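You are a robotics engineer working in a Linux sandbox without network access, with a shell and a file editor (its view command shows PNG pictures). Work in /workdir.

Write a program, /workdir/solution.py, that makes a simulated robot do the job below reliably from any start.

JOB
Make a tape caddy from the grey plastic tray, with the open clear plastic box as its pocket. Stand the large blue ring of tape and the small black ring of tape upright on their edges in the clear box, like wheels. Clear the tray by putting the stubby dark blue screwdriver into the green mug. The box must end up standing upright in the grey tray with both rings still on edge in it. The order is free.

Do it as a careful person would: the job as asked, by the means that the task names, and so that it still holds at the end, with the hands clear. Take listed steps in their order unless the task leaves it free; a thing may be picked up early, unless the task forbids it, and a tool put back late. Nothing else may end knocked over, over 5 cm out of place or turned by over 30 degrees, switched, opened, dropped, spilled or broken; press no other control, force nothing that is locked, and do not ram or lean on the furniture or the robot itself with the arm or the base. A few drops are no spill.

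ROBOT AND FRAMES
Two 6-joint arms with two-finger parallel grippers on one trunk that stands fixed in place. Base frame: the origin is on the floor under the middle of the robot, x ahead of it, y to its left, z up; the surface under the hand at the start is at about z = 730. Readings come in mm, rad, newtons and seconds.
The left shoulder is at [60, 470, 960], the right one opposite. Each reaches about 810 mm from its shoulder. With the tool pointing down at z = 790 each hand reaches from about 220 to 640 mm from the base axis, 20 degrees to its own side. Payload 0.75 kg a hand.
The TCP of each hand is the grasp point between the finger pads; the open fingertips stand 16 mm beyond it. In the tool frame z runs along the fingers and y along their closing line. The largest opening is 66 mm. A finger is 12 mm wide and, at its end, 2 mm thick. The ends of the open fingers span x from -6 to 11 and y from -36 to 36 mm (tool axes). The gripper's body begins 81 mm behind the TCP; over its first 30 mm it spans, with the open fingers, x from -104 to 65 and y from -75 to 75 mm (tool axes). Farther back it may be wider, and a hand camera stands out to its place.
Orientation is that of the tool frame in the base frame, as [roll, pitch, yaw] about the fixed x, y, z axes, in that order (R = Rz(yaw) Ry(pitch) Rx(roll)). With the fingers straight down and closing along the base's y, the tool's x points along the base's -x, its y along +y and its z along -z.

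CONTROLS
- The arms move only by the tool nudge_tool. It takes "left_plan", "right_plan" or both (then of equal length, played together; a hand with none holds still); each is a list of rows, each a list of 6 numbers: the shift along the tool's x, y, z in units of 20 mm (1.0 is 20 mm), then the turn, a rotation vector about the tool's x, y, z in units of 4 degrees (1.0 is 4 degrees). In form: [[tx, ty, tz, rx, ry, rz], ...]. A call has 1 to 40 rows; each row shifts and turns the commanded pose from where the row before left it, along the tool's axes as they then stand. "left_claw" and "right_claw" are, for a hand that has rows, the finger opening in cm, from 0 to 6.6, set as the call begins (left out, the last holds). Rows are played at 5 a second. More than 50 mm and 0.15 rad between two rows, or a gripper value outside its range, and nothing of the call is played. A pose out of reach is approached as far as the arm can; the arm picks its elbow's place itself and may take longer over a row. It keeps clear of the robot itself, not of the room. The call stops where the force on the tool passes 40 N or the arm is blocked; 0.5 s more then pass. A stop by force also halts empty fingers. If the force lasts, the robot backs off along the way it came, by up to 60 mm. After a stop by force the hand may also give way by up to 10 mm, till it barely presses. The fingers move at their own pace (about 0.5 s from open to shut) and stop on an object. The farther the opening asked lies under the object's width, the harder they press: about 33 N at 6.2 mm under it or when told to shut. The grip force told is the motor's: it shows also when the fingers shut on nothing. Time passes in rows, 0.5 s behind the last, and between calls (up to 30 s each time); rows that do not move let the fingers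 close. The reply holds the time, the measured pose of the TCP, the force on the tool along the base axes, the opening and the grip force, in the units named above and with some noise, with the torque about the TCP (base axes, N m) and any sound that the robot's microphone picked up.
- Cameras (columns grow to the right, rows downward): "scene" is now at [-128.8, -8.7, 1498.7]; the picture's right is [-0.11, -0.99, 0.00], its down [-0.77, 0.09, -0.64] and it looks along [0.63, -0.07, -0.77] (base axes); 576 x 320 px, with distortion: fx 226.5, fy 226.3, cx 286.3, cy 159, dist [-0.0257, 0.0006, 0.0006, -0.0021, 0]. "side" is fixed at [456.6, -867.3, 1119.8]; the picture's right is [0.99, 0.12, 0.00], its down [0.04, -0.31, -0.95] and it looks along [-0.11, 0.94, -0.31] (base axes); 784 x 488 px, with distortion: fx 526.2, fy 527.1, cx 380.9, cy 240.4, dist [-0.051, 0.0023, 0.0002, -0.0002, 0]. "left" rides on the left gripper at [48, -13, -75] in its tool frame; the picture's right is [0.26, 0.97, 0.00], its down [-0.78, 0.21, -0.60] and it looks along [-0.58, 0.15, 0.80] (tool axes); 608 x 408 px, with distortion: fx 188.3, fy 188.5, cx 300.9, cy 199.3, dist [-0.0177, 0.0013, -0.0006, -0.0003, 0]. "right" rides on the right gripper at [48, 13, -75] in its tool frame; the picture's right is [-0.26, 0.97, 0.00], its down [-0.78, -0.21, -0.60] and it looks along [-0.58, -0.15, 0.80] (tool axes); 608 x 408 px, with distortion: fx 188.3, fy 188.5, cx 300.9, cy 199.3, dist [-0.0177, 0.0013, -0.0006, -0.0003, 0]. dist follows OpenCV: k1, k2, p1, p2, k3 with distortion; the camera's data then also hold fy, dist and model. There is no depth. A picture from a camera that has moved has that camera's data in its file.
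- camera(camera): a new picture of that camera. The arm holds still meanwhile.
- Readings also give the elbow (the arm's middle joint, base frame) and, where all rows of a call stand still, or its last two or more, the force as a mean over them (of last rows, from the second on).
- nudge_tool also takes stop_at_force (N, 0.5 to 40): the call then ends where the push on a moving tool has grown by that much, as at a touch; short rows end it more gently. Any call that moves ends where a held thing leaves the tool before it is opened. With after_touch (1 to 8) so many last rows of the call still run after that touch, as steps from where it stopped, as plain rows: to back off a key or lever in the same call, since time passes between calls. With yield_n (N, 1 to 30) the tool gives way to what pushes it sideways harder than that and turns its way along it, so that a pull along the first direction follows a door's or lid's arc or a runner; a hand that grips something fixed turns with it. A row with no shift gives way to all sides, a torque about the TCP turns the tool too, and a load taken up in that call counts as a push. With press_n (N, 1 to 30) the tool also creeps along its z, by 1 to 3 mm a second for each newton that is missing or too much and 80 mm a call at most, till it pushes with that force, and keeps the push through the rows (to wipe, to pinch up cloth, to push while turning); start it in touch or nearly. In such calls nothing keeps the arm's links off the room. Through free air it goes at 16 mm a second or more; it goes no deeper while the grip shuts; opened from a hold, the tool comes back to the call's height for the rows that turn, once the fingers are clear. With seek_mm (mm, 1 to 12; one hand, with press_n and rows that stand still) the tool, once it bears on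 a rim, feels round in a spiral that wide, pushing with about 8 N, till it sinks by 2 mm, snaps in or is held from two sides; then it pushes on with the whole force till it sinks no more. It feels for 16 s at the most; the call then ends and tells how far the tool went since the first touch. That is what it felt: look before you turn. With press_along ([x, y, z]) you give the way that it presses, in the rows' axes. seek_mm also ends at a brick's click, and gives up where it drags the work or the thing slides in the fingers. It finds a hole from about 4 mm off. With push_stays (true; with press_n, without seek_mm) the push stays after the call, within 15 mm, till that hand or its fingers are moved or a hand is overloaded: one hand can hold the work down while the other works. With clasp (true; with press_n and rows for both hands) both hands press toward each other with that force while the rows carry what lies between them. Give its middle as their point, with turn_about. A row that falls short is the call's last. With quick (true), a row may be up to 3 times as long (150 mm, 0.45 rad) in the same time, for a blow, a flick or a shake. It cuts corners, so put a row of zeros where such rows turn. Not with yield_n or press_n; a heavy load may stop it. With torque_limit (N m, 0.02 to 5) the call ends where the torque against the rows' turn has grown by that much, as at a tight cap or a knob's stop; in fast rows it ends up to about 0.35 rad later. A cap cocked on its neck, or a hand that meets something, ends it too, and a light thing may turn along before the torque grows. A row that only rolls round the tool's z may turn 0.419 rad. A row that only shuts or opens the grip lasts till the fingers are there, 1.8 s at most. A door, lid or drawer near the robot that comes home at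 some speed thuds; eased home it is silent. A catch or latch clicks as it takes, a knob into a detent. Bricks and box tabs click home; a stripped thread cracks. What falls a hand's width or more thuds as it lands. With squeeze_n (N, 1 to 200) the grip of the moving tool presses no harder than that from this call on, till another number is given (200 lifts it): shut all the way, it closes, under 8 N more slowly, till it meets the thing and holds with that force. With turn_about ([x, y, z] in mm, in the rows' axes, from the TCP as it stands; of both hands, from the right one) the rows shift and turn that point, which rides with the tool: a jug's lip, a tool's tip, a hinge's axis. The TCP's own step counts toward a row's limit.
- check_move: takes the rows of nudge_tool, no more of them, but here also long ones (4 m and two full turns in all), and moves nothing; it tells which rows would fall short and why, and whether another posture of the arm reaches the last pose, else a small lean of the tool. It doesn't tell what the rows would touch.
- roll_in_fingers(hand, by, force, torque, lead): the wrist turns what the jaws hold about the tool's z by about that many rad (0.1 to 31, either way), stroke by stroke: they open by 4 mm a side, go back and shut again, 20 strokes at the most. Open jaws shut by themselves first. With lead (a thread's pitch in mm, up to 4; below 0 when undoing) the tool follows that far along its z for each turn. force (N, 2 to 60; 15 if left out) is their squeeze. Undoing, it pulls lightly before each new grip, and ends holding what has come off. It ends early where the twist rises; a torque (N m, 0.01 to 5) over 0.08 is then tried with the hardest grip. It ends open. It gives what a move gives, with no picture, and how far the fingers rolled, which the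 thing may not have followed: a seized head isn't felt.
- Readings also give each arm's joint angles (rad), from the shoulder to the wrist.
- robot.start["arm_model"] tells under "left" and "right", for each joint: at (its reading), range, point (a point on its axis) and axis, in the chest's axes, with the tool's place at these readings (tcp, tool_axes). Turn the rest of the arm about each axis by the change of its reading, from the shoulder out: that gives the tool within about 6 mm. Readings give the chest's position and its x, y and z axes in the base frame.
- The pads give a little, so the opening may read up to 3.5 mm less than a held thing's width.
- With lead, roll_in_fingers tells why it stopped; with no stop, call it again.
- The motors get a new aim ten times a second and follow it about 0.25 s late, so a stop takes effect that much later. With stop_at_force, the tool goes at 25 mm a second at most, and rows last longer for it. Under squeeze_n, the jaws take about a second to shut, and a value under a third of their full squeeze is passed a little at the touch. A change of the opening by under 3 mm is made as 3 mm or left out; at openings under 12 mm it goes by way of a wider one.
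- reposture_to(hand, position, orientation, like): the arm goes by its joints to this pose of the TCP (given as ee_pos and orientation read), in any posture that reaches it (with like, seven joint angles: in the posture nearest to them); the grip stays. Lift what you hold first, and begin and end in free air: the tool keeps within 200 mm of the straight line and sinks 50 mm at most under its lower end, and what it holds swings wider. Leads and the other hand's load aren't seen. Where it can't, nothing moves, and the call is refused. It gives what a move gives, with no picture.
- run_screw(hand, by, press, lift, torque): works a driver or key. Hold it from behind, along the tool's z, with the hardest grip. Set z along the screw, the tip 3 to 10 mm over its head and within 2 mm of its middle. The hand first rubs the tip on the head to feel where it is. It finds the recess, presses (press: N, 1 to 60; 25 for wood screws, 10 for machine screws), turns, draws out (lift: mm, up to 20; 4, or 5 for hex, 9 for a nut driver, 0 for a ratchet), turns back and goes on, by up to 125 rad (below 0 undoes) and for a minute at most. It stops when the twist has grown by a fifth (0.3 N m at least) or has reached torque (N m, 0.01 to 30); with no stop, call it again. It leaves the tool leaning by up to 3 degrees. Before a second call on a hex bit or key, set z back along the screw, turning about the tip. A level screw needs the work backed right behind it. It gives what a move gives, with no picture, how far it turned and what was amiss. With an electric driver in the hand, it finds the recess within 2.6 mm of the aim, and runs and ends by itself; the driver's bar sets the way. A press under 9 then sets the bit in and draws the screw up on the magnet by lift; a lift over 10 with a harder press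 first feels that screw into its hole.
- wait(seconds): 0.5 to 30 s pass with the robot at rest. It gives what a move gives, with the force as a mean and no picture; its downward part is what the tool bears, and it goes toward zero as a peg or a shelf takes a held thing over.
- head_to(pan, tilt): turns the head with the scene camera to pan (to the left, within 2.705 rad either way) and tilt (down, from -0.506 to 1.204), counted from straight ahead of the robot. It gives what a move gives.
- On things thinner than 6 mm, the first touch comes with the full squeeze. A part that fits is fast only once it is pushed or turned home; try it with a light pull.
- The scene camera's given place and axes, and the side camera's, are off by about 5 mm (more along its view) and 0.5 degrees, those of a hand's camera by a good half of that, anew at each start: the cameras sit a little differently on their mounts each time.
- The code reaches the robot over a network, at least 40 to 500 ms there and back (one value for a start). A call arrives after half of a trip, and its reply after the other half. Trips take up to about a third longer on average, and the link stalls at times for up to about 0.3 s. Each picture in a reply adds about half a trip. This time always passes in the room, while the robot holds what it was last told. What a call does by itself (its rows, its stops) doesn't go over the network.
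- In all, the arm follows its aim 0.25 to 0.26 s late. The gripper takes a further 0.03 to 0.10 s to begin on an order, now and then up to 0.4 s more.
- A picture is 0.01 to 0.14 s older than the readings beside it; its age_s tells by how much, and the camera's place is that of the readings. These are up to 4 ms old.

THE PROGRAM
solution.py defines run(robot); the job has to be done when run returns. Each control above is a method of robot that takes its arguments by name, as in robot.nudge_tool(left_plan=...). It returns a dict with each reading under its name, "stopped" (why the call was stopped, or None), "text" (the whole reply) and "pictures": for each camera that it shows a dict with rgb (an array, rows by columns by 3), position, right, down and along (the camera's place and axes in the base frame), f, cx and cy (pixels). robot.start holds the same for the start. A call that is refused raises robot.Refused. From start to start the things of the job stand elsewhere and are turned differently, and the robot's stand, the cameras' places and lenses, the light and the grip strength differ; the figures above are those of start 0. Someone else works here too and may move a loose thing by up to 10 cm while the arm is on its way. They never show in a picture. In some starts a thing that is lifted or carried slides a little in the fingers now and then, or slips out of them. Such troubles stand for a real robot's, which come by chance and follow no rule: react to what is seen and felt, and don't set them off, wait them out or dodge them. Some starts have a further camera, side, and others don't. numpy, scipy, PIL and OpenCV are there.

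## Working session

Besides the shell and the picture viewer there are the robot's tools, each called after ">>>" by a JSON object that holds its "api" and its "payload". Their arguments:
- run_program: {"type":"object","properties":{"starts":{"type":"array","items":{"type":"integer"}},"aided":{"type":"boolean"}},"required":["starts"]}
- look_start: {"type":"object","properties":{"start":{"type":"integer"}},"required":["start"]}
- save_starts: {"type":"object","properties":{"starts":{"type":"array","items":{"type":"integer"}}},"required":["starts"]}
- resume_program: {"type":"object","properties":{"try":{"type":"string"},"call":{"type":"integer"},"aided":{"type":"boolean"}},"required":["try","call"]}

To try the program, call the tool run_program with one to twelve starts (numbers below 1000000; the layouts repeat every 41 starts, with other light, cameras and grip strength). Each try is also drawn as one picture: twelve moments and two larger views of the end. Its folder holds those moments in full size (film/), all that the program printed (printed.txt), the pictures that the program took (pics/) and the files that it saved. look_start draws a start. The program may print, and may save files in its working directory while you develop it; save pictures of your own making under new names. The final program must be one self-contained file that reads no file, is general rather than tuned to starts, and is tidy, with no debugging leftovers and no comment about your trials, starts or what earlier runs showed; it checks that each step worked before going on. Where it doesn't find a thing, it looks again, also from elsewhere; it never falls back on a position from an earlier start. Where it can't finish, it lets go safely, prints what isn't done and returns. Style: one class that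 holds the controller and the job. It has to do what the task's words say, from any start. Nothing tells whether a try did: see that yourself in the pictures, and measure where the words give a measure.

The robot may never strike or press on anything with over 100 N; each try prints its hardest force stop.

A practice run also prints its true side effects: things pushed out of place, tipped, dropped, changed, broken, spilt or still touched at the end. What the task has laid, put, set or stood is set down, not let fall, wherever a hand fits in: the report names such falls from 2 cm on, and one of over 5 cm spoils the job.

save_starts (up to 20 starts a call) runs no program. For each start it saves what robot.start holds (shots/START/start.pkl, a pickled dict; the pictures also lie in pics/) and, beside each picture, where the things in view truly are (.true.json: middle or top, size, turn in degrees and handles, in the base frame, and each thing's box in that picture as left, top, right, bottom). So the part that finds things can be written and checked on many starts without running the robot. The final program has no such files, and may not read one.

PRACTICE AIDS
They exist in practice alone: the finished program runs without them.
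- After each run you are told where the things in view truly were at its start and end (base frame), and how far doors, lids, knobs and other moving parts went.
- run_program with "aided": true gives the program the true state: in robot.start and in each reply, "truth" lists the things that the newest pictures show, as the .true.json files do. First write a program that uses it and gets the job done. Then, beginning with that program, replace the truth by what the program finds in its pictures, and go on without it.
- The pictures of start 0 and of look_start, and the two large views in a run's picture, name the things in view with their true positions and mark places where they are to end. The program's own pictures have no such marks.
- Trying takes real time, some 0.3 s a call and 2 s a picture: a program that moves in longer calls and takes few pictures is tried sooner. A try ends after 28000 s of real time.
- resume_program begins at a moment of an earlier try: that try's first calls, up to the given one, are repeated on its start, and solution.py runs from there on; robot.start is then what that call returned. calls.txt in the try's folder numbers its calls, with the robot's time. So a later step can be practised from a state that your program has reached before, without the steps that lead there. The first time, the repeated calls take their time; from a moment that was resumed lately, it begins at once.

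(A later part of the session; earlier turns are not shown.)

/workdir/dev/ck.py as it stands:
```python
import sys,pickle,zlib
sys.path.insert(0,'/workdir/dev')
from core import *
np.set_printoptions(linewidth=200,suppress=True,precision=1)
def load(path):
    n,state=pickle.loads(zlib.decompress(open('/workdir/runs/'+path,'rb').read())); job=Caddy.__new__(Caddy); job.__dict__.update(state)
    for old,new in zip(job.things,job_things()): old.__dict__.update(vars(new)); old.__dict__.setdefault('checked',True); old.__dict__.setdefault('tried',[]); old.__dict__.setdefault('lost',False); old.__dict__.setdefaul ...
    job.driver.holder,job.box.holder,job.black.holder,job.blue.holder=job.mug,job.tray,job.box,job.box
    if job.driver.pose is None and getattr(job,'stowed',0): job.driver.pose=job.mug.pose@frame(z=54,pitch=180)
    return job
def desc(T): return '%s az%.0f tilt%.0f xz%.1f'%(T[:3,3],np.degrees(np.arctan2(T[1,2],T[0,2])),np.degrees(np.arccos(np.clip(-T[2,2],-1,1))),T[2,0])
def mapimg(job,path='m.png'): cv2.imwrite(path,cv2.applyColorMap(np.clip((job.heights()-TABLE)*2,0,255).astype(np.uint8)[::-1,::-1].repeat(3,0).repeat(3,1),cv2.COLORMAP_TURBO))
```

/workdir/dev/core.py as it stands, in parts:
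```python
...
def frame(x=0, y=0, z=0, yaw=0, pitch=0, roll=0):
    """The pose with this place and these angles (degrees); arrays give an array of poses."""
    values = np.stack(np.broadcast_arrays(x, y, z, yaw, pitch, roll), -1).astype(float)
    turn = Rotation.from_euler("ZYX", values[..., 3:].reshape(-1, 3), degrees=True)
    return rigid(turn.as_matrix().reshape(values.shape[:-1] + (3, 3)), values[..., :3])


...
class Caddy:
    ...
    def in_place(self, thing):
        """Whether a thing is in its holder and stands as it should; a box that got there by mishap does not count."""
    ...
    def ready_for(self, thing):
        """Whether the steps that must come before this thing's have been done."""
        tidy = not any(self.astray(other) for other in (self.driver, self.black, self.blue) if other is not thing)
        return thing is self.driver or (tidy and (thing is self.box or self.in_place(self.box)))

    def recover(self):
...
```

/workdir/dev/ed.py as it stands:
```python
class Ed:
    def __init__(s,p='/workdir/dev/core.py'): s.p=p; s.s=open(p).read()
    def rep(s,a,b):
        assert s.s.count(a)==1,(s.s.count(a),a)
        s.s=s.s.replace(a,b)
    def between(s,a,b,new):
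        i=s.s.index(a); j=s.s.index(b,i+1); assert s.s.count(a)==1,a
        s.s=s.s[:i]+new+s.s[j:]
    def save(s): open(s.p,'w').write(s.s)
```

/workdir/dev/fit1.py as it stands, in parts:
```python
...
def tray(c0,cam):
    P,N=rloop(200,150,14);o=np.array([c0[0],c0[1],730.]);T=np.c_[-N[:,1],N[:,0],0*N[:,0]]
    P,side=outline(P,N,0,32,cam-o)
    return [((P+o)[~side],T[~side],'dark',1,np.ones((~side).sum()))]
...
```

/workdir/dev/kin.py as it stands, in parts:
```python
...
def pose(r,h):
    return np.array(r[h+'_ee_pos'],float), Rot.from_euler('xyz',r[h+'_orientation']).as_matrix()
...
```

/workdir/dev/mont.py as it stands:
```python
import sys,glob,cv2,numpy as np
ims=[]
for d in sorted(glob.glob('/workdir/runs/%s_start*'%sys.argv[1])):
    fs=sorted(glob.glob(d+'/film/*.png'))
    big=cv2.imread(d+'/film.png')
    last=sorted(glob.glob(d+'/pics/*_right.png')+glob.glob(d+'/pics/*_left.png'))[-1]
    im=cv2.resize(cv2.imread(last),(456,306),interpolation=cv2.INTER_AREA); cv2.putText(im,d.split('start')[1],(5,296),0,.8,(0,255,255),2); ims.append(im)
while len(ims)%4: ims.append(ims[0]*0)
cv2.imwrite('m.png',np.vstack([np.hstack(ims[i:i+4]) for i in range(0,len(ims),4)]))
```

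View /workdir/dev/m062.png

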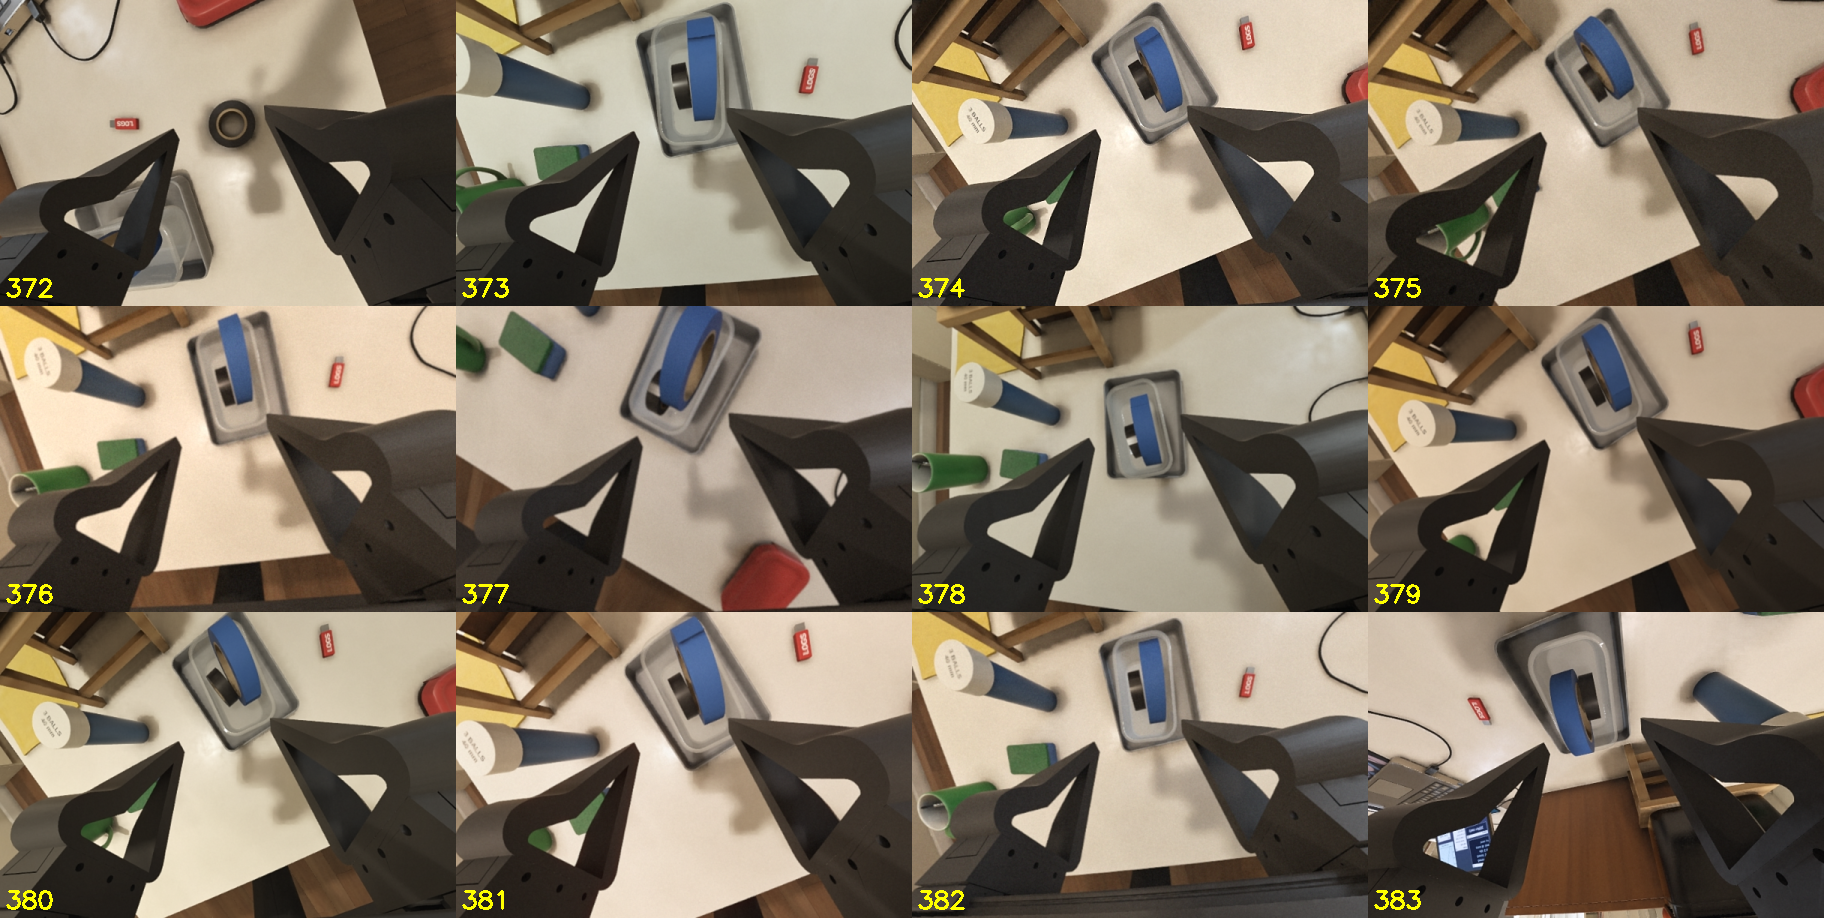

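View /workdir/dev/m.png

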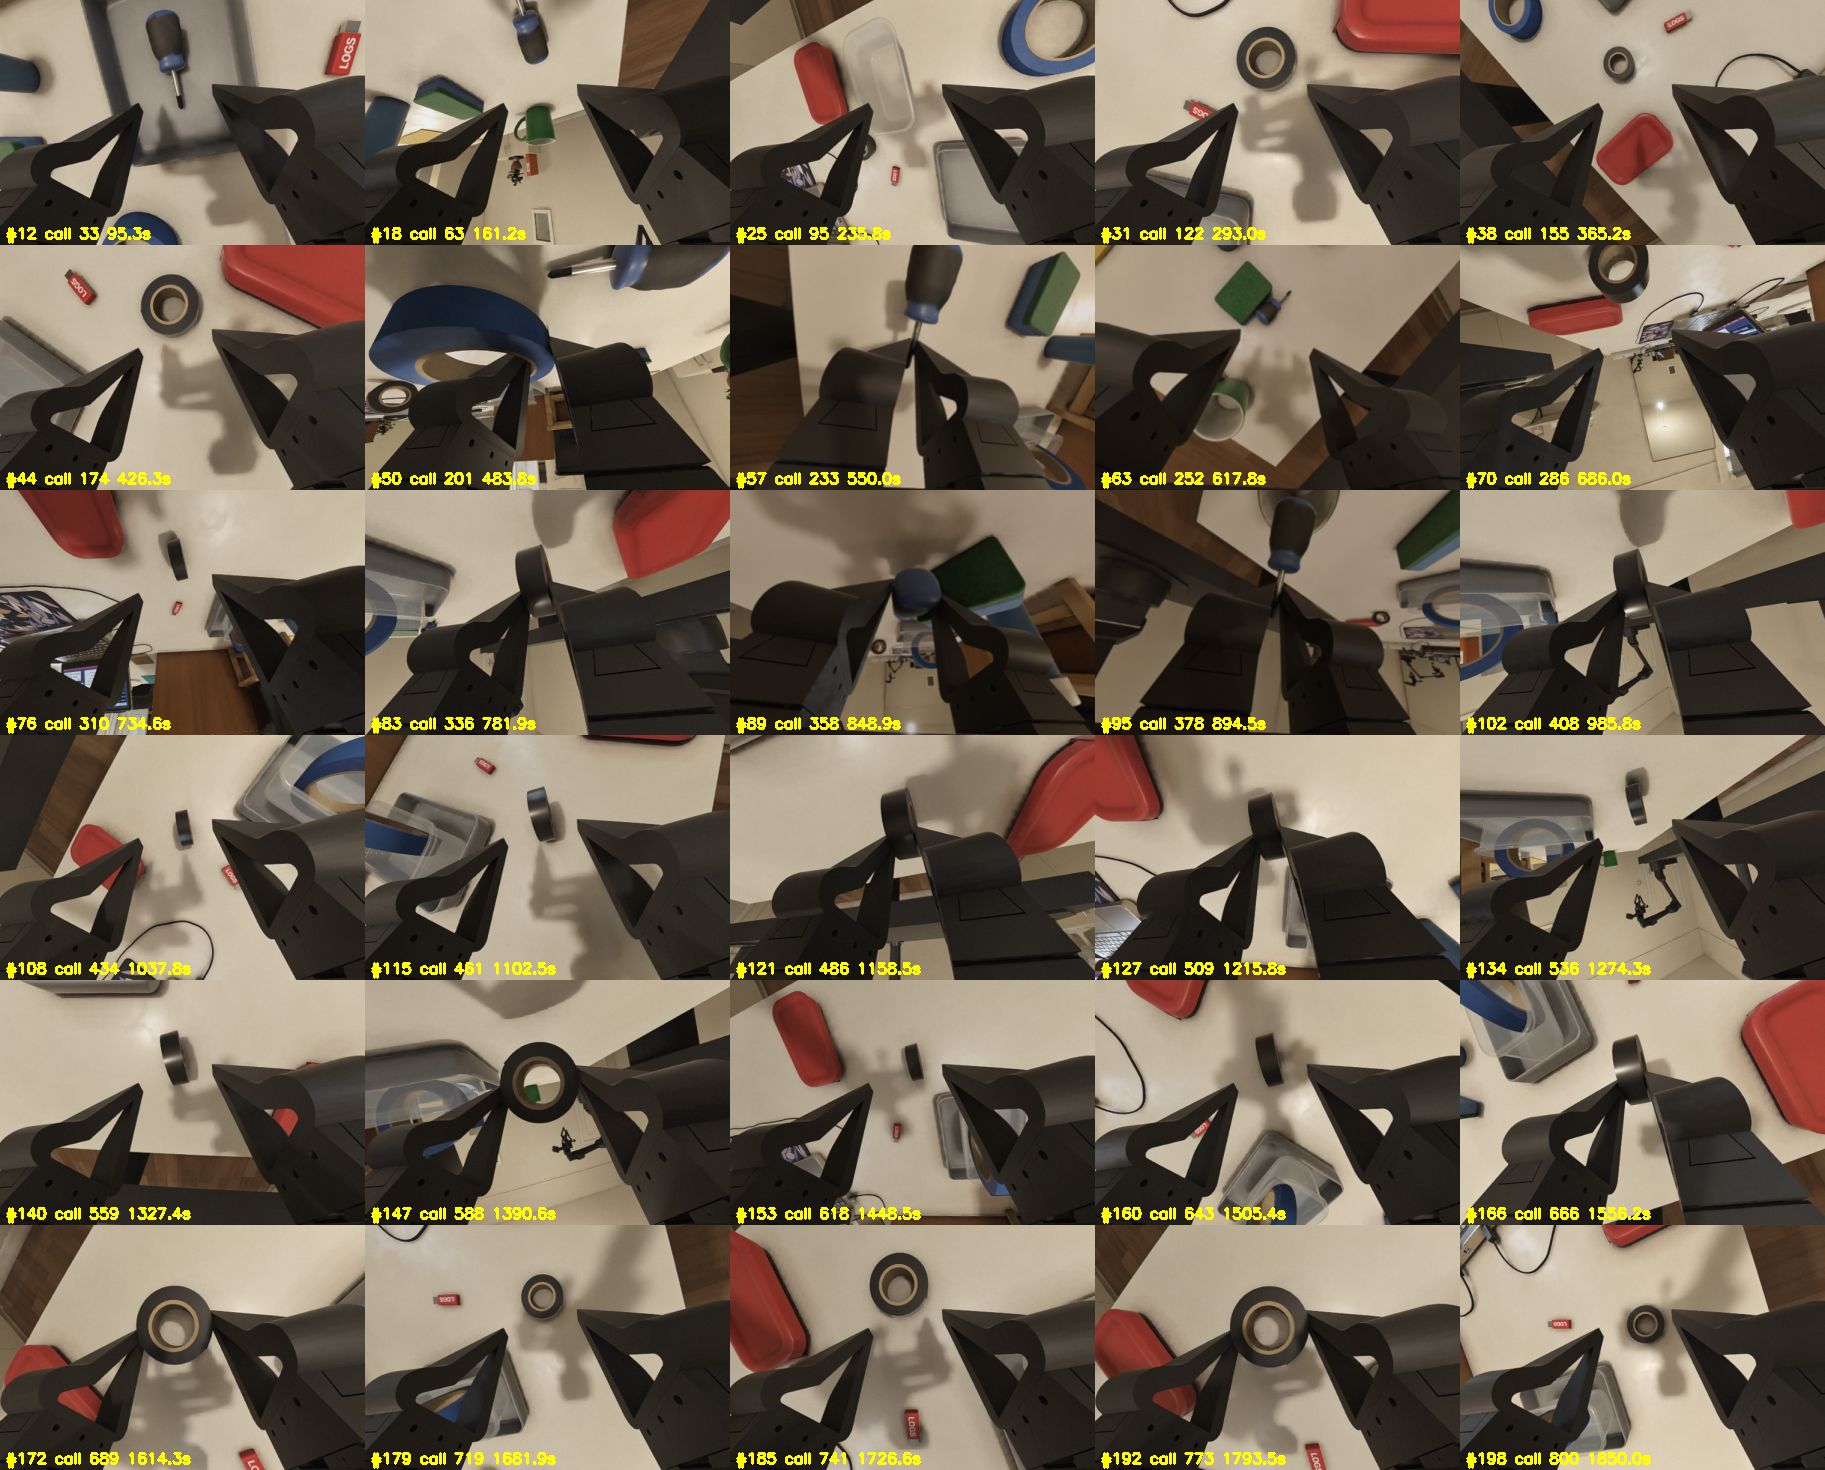

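```bash
cd /workdir/dev; cat > e4.py <<'EOF'
from ed import Ed
e=Ed('core.py')
e.rep('''        """Whether the steps that must come before this thing's have been done."""
''','''        """Whether the steps before this thing's have been done; the blue ring is last, as it crowds the box."""
''')
e.rep('''        return thing is self.driver or (tidy and (thing is self.box or self.in_place(self.box)))
''','''        earlier = [] if thing is self.box else [self.box] if thing is self.black else [self.box, self.black]
        return thing is self.driver or (tidy and all(self.in_place(other) for other in earlier))
''')
e.save()
EOF
python3 e4.py && python3 -m py_compile core.py && awk 'length>120' core.py | wc -l && python3 - <<'EOF' && cp core.py /workdir/solution.py && cp core.py bak/core_063.py && echo INSTALLED
import pickle
from ck import *
job=Caddy.__new__(Caddy); job.__dict__.update(pickle.load(open('/tmp/j051.pkl','rb')))
r=lambda:[bool(job.ready_for(t)) for t in (job.driver,job.box,job.black,job.blue)]
a=r(); job.driver.pose=job.mug.pose@frame(z=54,pitch=180); b=r(); job.box.pose=job.tray.pose@frame(z=4); c=r()
job.black.pose=job.box.pose@frame(y=15,z=4,yaw=90)@job.black.rests[1][0]; d=r(); print(a,b,c,d)
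assert b==[True,True,False,False] and c==[True,True,True,False] and all(d)
EOF
```

```text
0
[True, False, False, False] [True, True, False, False] [True, True, True, False] [True, True, True, True]
INSTALLED
```

>>> {"api": "run_program", "payload": {"starts": [384,385,386,387,388]}}

```text
start 384: the program ran to its end; ended at 473 s after 186 calls; force stops 0; side effects: none; picture: runs/063_start384/film.png
truly, at the start (base frame, mm): masking tape middle [389.0, -124.0, 742.0], turned 33.0 degrees; spares box top [381.0, -318.0, 734.0], turned 168.0 degrees; insulating tape middle [541.0, -381.0, 739.0], turned -61.0 degrees; stubby screwdriver middle [660.0, -200.0, 750.0], turned 180.0 degrees; mug middle [615.0, 258.0, 777.0], turned 16.0 degrees; spares box middle [381.0, -318.0, 760.0], turned 168.0 degrees; ball tray top [660.0, -200.0, 734.0], turned -90.0 degrees; lid middle [400.0, -500.0, 748.0], turned 180.0 degrees; usb stick middle [636.0, -375.0, 734.0], turned -110.0 degrees; sponge middle [595.0, 80.0, 746.0]
truly, at the end (base frame, mm): masking tape middle [660.0, -206.0, 792.0], turned 176.0 degrees; spares box top [658.0, -194.0, 738.0], turned -5.0 degrees; insulating tape middle [684.0, -181.0, 768.0], turned 179.0 degrees; stubby screwdriver middle [606.0, 253.0, 784.0], turned 27.0 degrees; mug middle [615.0, 258.0, 777.0], turned 16.0 degrees; spares box middle [658.0, -194.0, 764.0], turned -5.0 degrees; lid middle [400.0, -500.0, 748.0], turned 180.0 degrees
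truly, parts that move: top pedestal drawer slides from 0 (shut) to 455 (open) mm: 0 at the start, 0 to 0 on the way, 0 at the end
the box has moved

start 385: the program ran to its end; ended at 490 s after 199 calls; force stops 0; side effects: none; picture: runs/063_start385/film.png
truly, at the start (base frame, mm): masking tape middle [320.0, 23.0, 742.0], turned 147.0 degrees; spares box top [352.0, -219.0, 734.0], turned -171.0 degrees; insulating tape middle [392.0, -373.0, 739.0], turned 40.0 degrees; stubby screwdriver middle [610.0, -200.0, 750.0], turned -180.0 degrees; mug middle [432.0, 294.0, 777.0], turned 120.0 degrees; spares box middle [352.0, -219.0, 760.0], turned -171.0 degrees; ball tray top [610.0, -200.0, 734.0], turned -90.0 degrees; sponge middle [545.0, 80.0, 746.0]; ball tube cap middle [660.0, 20.0, 868.0], turned -180.0 degrees; ball tube middle [660.0, 20.0, 797.0], turned -180.0 degrees; ball tray middle [610.0, -200.0, 746.0], turned -90.0 degrees
truly, at the end (base frame, mm): masking tape middle [607.0, -218.0, 794.0], turned -4.0 degrees; spares box top [606.0, -197.0, 738.0], turned -6.0 degrees; insulating tape middle [573.0, -180.0, 769.0], turned 175.0 degrees; stubby screwdriver middle [444.0, 285.0, 783.0], turned 51.0 degrees; mug middle [432.0, 294.0, 777.0], turned 120.0 degrees; spares box middle [606.0, -197.0, 764.0], turned -6.0 degrees; ball tray top [610.0, -201.0, 734.0], turned -90.0 degrees; lid middle [350.0, -500.0, 748.0], turned -180.0 degrees
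truly, parts that move: space bar slides from 0 (shut) to 1 (open) mm: -0 at the start, -0 to -0 on the way, -0 at the end; laptop lid turns from 0 (shut) to 135 (open) degrees: 122.3 at the start, 122.3 to 122.3 on the way, 122.3 at the end

start 386: the program ran to its end; ended at 440 s after 168 calls; force stops 0; side effects: none; picture: runs/063_start386/film.png
truly, at the start (base frame, mm): masking tape middle [468.0, -3.0, 742.0], turned 21.0 degrees; spares box top [402.0, -269.0, 734.0], turned -60.0 degrees; insulating tape middle [527.0, -433.0, 739.0], turned -80.0 degrees; stubby screwdriver middle [660.0, -250.0, 750.0], turned 180.0 degrees; mug middle [589.0, 216.0, 777.0], turned -90.0 degrees; spares box middle [402.0, -269.0, 760.0], turned -60.0 degrees; ball tray top [660.0, -250.0, 734.0], turned -90.0 degrees; sponge middle [595.0, 30.0, 746.0]; lid middle [400.0, -550.0, 748.0], turned 180.0 degrees; ball tube cap middle [710.0, -30.0, 868.0], turned 180.0 degrees; ball tube middle [710.0, -30.0, 797.0], turned 180.0 degrees; usb stick middle [636.0, -425.0, 734.0], turned -110.0 degrees
truly, at the end (base frame, mm): masking tape middle [662.0, -263.0, 792.0], turned 170.0 degrees; spares box top [659.0, -248.0, 738.0], turned 176.0 degrees; insulating tape middle [627.0, -231.0, 769.0], turned -4.0 degrees; stubby screwdriver middle [595.0, 238.0, 783.0], turned 38.0 degrees; mug middle [589.0, 216.0, 777.0], turned -90.0 degrees; spares box middle [659.0, -248.0, 764.0], turned 176.0 degrees; ball tray top [662.0, -249.0, 734.0], turned -90.0 degrees; lid middle [400.0, -550.0, 748.0], turned 180.0 degrees
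truly, parts that move: top pedestal drawer slides from 0 (shut) to 455 (open) mm: 0 at the start, 0 to 0 on the way, 0 at the end; middle pedestal drawer slides from 0 (shut) to 455 (open) mm: 0 at the start, 0 to 0 on the way, 0 at the end

start 387: the program ran to its end; ended at 427 s after 180 calls; force stops 0; side effects: none; picture: runs/063_start387/film.png
truly, at the start (base frame, mm): masking tape middle [298.0, -101.0, 742.0], turned -109.0 degrees; spares box top [367.0, -290.0, 734.0], turned -127.0 degrees; insulating tape middle [500.0, -370.0, 739.0], turned -180.0 degrees; stubby screwdriver middle [610.0, -200.0, 750.0], turned -180.0 degrees; mug middle [589.0, 255.0, 777.0], turned -120.0 degrees; spares box middle [367.0, -290.0, 760.0], turned -127.0 degrees; ball tray top [610.0, -200.0, 734.0], turned -90.0 degrees; lid middle [350.0, -500.0, 748.0], turned -180.0 degrees; sponge middle [545.0, 80.0, 746.0]; ball tube cap middle [660.0, 20.0, 868.0], turned -180.0 degrees; usb stick middle [586.0, -375.0, 734.0], turned -110.0 degrees
truly, at the end (base frame, mm): masking tape middle [624.0, -208.0, 794.0], turned -2.0 degrees; spares box top [610.0, -197.0, 738.0], turned -2.0 degrees; insulating tape middle [619.0, -182.0, 769.0], turned 178.0 degrees; stubby screwdriver middle [602.0, 276.0, 784.0], turned 51.0 degrees; mug middle [589.0, 255.0, 777.0], turned -120.0 degrees; spares box middle [610.0, -197.0, 764.0], turned -2.0 degrees; ball tray top [610.0, -201.0, 734.0], turned -90.0 degrees; lid middle [350.0, -500.0, 748.0], turned -180.0 degrees
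truly, parts that move: top pedestal drawer slides from 0 (shut) to 455 (open) mm: 0 at the start, 0 to 0 on the way, 0 at the end

start 388: the program ran to its end; ended at 455 s after 179 calls; force stops 0; side effects: none; picture: runs/063_start388/film.png
truly, at the start (base frame, mm): masking tape middle [286.0, -78.0, 742.0], turned 87.0 degrees; spares box top [323.0, -343.0, 734.0], turned -180.0 degrees; insulating tape middle [451.0, -368.0, 739.0], turned 2.0 degrees; stubby screwdriver middle [610.0, -200.0, 750.0], turned -180.0 degrees; mug middle [543.0, 229.0, 777.0], turned 53.0 degrees; spares box middle [323.0, -343.0, 760.0], turned -180.0 degrees; ball tray top [610.0, -200.0, 734.0], turned -90.0 degrees; lid middle [350.0, -500.0, 748.0], turned -180.0 degrees; sponge middle [545.0, 80.0, 746.0]; usb stick middle [586.0, -375.0, 734.0], turned -110.0 degrees; ball tube cap middle [660.0, 20.0, 868.0], turned -180.0 degrees
truly, at the end (base frame, mm): masking tape middle [607.0, -210.0, 794.0], turned 177.0 degrees; spares box top [605.0, -197.0, 738.0], turned -4.0 degrees; insulating tape middle [608.0, -181.0, 769.0], turned -4.0 degrees; stubby screwdriver middle [543.0, 218.0, 781.0], turned 15.0 degrees; mug middle [543.0, 229.0, 777.0], turned 53.0 degrees; spares box middle [605.0, -197.0, 764.0], turned -4.0 degrees; ball tray top [611.0, -200.0, 734.0], turned -90.0 degrees; lid middle [350.0, -500.0, 748.0], turned -180.0 degrees
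the screwdriver has moved
```

>>> {"api": "run_program", "payload": {"starts": [389,390,391,392,393]}}

```text
start 389: the program ran to its end; ended at 447 s after 172 calls; force stops 0; side effects: none; picture: runs/064_start389/film.png
truly, at the start (base frame, mm): masking tape middle [395.0, -88.0, 742.0], turned 132.0 degrees; spares box top [289.0, -327.0, 734.0], turned 114.0 degrees; insulating tape middle [452.0, -389.0, 739.0], turned -132.0 degrees; stubby screwdriver middle [610.0, -200.0, 750.0], turned -180.0 degrees; mug middle [498.0, 232.0, 777.0], turned -86.0 degrees; spares box middle [289.0, -327.0, 760.0], turned 114.0 degrees; ball tray top [610.0, -200.0, 734.0], turned -90.0 degrees; lid middle [350.0, -500.0, 748.0], turned -180.0 degrees; usb stick middle [586.0, -375.0, 734.0], turned -110.0 degrees; sponge middle [545.0, 80.0, 746.0]; ball tube cap middle [660.0, 20.0, 868.0], turned -180.0 degrees; ball tray middle [610.0, -200.0, 746.0], turned -90.0 degrees
truly, at the end (base frame, mm): masking tape middle [610.0, -210.0, 792.0], turned 0.0 degrees; spares box top [609.0, -195.0, 738.0], turned -5.0 degrees; insulating tape middle [615.0, -181.0, 769.0], turned 177.0 degrees; stubby screwdriver middle [501.0, 256.0, 784.0], turned 75.0 degrees; mug middle [498.0, 232.0, 777.0], turned -86.0 degrees; spares box middle [609.0, -195.0, 764.0], turned -5.0 degrees; ball tray top [611.0, -198.0, 734.0], turned -90.0 degrees; lid middle [350.0, -500.0, 748.0], turned -180.0 degrees
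truly, parts that move: space bar slides from 0 (shut) to 1 (open) mm: -0 at the start, -0 to -0 on the way, -0 at the end

start 390: the program ran to its end; ended at 447 s after 190 calls; force stops 0; side effects: none; picture: runs/064_start390/film.png
truly, at the start (base frame, mm): masking tape middle [360.0, 42.0, 742.0], turned 95.0 degrees; spares box top [362.0, -222.0, 734.0], turned 163.0 degrees; insulating tape middle [480.0, -340.0, 739.0], turned -93.0 degrees; stubby screwdriver middle [660.0, -150.0, 750.0], turned 180.0 degrees; mug middle [596.0, 285.0, 777.0], turned -35.0 degrees; spares box middle [362.0, -222.0, 760.0], turned 163.0 degrees; ball tray top [660.0, -150.0, 734.0], turned -90.0 degrees; lid middle [400.0, -450.0, 748.0], turned 180.0 degrees; sponge middle [595.0, 130.0, 746.0]; ball tube cap middle [710.0, 70.0, 868.0], turned 180.0 degrees; usb stick middle [636.0, -325.0, 734.0], turned -110.0 degrees; ball tray middle [660.0, -150.0, 746.0], turned -90.0 degrees; ball tube middle [710.0, 70.0, 797.0], turned 180.0 degrees
truly, at the end (base frame, mm): masking tape middle [658.0, -147.0, 792.0], turned 3.0 degrees; spares box top [647.0, -139.0, 738.0], turned 2.0 degrees; insulating tape middle [626.0, -117.0, 769.0], turned 3.0 degrees; stubby screwdriver middle [585.0, 304.0, 784.0], turned 71.0 degrees; mug middle [596.0, 285.0, 777.0], turned -35.0 degrees; spares box middle [647.0, -139.0, 764.0], turned 2.0 degrees; ball tray top [663.0, -149.0, 734.0], turned -91.0 degrees; lid middle [400.0, -450.0, 748.0], turned 180.0 degrees
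truly, parts that move: top pedestal drawer slides from 0 (shut) to 455 (open) mm: 0 at the start, 0 to 0 on the way, 0 at the end
the box has moved

start 391: the program ran to its end; ended at 497 s after 222 calls; force stops 0; side effects: none; picture: runs/064_start391/film.png
truly, at the start (base frame, mm): masking tape middle [443.0, 54.0, 742.0], turned 13.0 degrees; spares box top [402.0, -189.0, 734.0], turned -10.0 degrees; insulating tape middle [547.0, -356.0, 739.0], turned -23.0 degrees; stubby screwdriver middle [660.0, -150.0, 750.0], turned -180.0 degrees; mug middle [485.0, 277.0, 777.0], turned 178.0 degrees; spares box middle [402.0, -189.0, 760.0], turned -10.0 degrees; ball tray top [660.0, -150.0, 734.0], turned -90.0 degrees; sponge middle [595.0, 130.0, 746.0]; lid middle [400.0, -450.0, 748.0], turned -180.0 degrees; ball tube cap middle [710.0, 70.0, 868.0], turned -180.0 degrees; usb stick middle [636.0, -325.0, 734.0], turned -110.0 degrees; ball tube middle [710.0, 70.0, 797.0], turned -180.0 degrees; ball tray middle [660.0, -150.0, 746.0], turned -90.0 degrees
truly, at the end (base frame, mm): masking tape middle [668.0, -159.0, 792.0], turned -179.0 degrees; spares box top [653.0, -146.0, 738.0], turned 176.0 degrees; insulating tape middle [688.0, -134.0, 769.0], turned -4.0 degrees; stubby screwdriver middle [501.0, 282.0, 783.0], turned 101.0 degrees; mug middle [485.0, 277.0, 777.0], turned 178.0 degrees; spares box middle [653.0, -146.0, 764.0], turned 176.0 degrees; ball tray top [663.0, -146.0, 734.0], turned -90.0 degrees; lid middle [400.0, -450.0, 748.0], turned -180.0 degrees
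truly, parts that move: top pedestal drawer slides from 0 (shut) to 455 (open) mm: 0 at the start, 0 to 0 on the way, 0 at the end; middle pedestal drawer slides from 0 (shut) to 455 (open) mm: 0 at the start, 0 to 0 on the way, 0 at the end
the screwdriver slipped out of the fingers
the screwdriver slipped out of the fingers

start 392: the program ran to its end; ended at 404 s after 182 calls; force stops 0; side effects: none; picture: runs/064_start392/film.png
truly, at the start (base frame, mm): masking tape middle [378.0, -58.0, 742.0], turned -88.0 degrees; spares box top [377.0, -229.0, 734.0], turned 33.0 degrees; insulating tape middle [410.0, -362.0, 739.0], turned 82.0 degrees; stubby screwdriver middle [610.0, -200.0, 750.0], turned 180.0 degrees; mug middle [543.0, 206.0, 777.0], turned -154.0 degrees; spares box middle [377.0, -229.0, 760.0], turned 33.0 degrees; ball tray top [610.0, -200.0, 734.0], turned -90.0 degrees; lid middle [350.0, -500.0, 748.0], turned 180.0 degrees; sponge middle [545.0, 80.0, 746.0]; usb stick middle [586.0, -375.0, 734.0], turned -110.0 degrees; ball tube cap middle [660.0, 20.0, 868.0], turned 180.0 degrees; ball tube middle [660.0, 20.0, 797.0], turned 180.0 degrees
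truly, at the end (base frame, mm): masking tape middle [601.0, -208.0, 794.0], turned -8.0 degrees; spares box top [607.0, -197.0, 738.0], turned 172.0 degrees; insulating tape middle [616.0, -184.0, 769.0], turned -6.0 degrees; stubby screwdriver middle [561.0, 208.0, 783.0], turned -85.0 degrees; mug middle [543.0, 206.0, 777.0], turned -154.0 degrees; spares box middle [607.0, -197.0, 764.0], turned 172.0 degrees; ball tray top [610.0, -200.0, 734.0], turned -90.0 degrees; lid middle [350.0, -500.0, 748.0], turned 180.0 degrees

start 393: the program ran to its end; ended at 506 s after 203 calls; force stops 0; side effects: none; picture: runs/064_start393/film.png
truly, at the start (base frame, mm): masking tape middle [275.0, 37.0, 742.0], turned -4.0 degrees; spares box top [317.0, -192.0, 734.0], turned 137.0 degrees; insulating tape middle [461.0, -285.0, 739.0], turned -64.0 degrees; stubby screwdriver middle [610.0, -150.0, 750.0], turned -180.0 degrees; mug middle [595.0, 277.0, 777.0], turned -26.0 degrees; spares box middle [317.0, -192.0, 760.0], turned 137.0 degrees; ball tray top [610.0, -150.0, 734.0], turned -90.0 degrees; lid middle [350.0, -450.0, 748.0], turned -180.0 degrees; usb stick middle [586.0, -325.0, 734.0], turned -110.0 degrees; ball tray middle [610.0, -150.0, 746.0], turned -90.0 degrees; ball tube cap middle [660.0, 70.0, 868.0], turned -180.0 degrees; sponge middle [545.0, 130.0, 746.0]
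truly, at the end (base frame, mm): masking tape middle [614.0, -159.0, 794.0], turned 175.0 degrees; spares box top [611.0, -146.0, 738.0], turned -6.0 degrees; insulating tape middle [585.0, -129.0, 769.0], turned -5.0 degrees; stubby screwdriver middle [582.0, 281.0, 783.0], turned -86.0 degrees; mug middle [595.0, 277.0, 777.0], turned -26.0 degrees; spares box middle [611.0, -146.0, 764.0], turned -6.0 degrees; ball tray top [613.0, -151.0, 734.0], turned -90.0 degrees; lid middle [350.0, -450.0, 748.0], turned -180.0 degrees
truly, parts that move: space bar slides from 0 (shut) to 1 (open) mm: -0 at the start, -0 to -0 on the way, -0 at the end; laptop lid turns from 0 (shut) to 135 (open) degrees: 122.3 at the start, 122.3 to 122.3 on the way, 122.3 at the end
the box is not where it was
```

```bash
cd /workdir/dev; python3 mont.py '06[34]'; cmp core.py /workdir/solution.py && cmp /workdir/solution.py ../runs/064_start393/solution.py && echo SAME; grep -n "open(\|imwrite\|pickle\|truth" /workdir/solution.py
```

```text
SAME
```

View /workdir/dev/m.png

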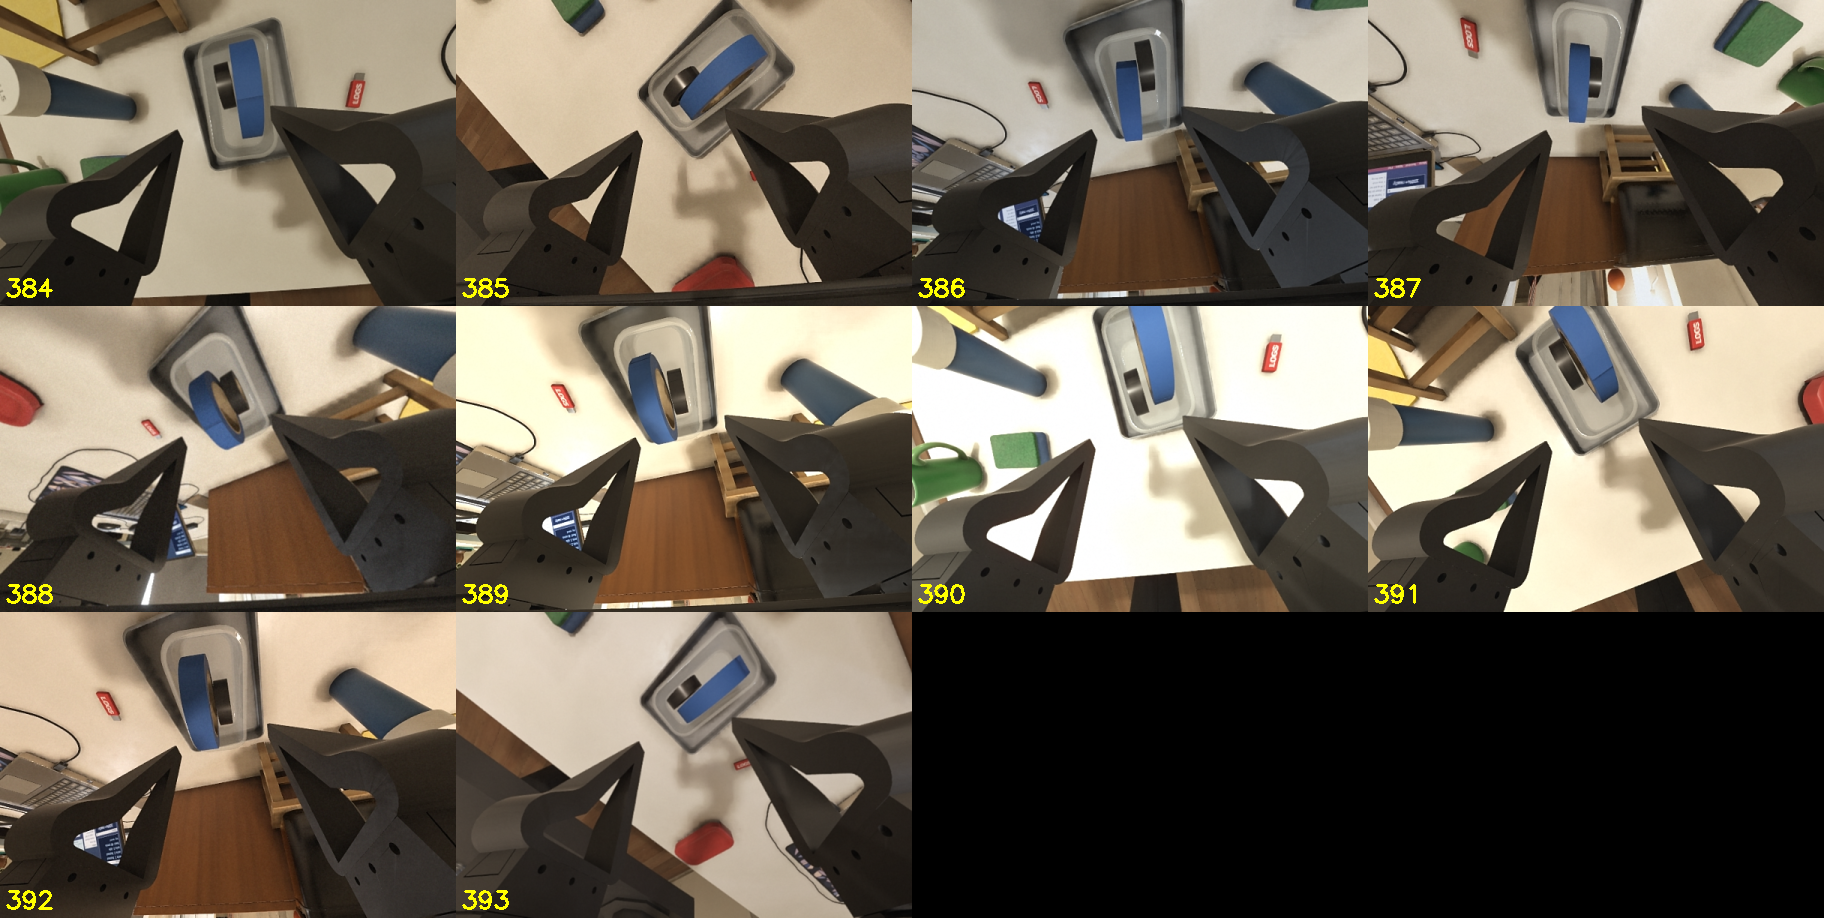

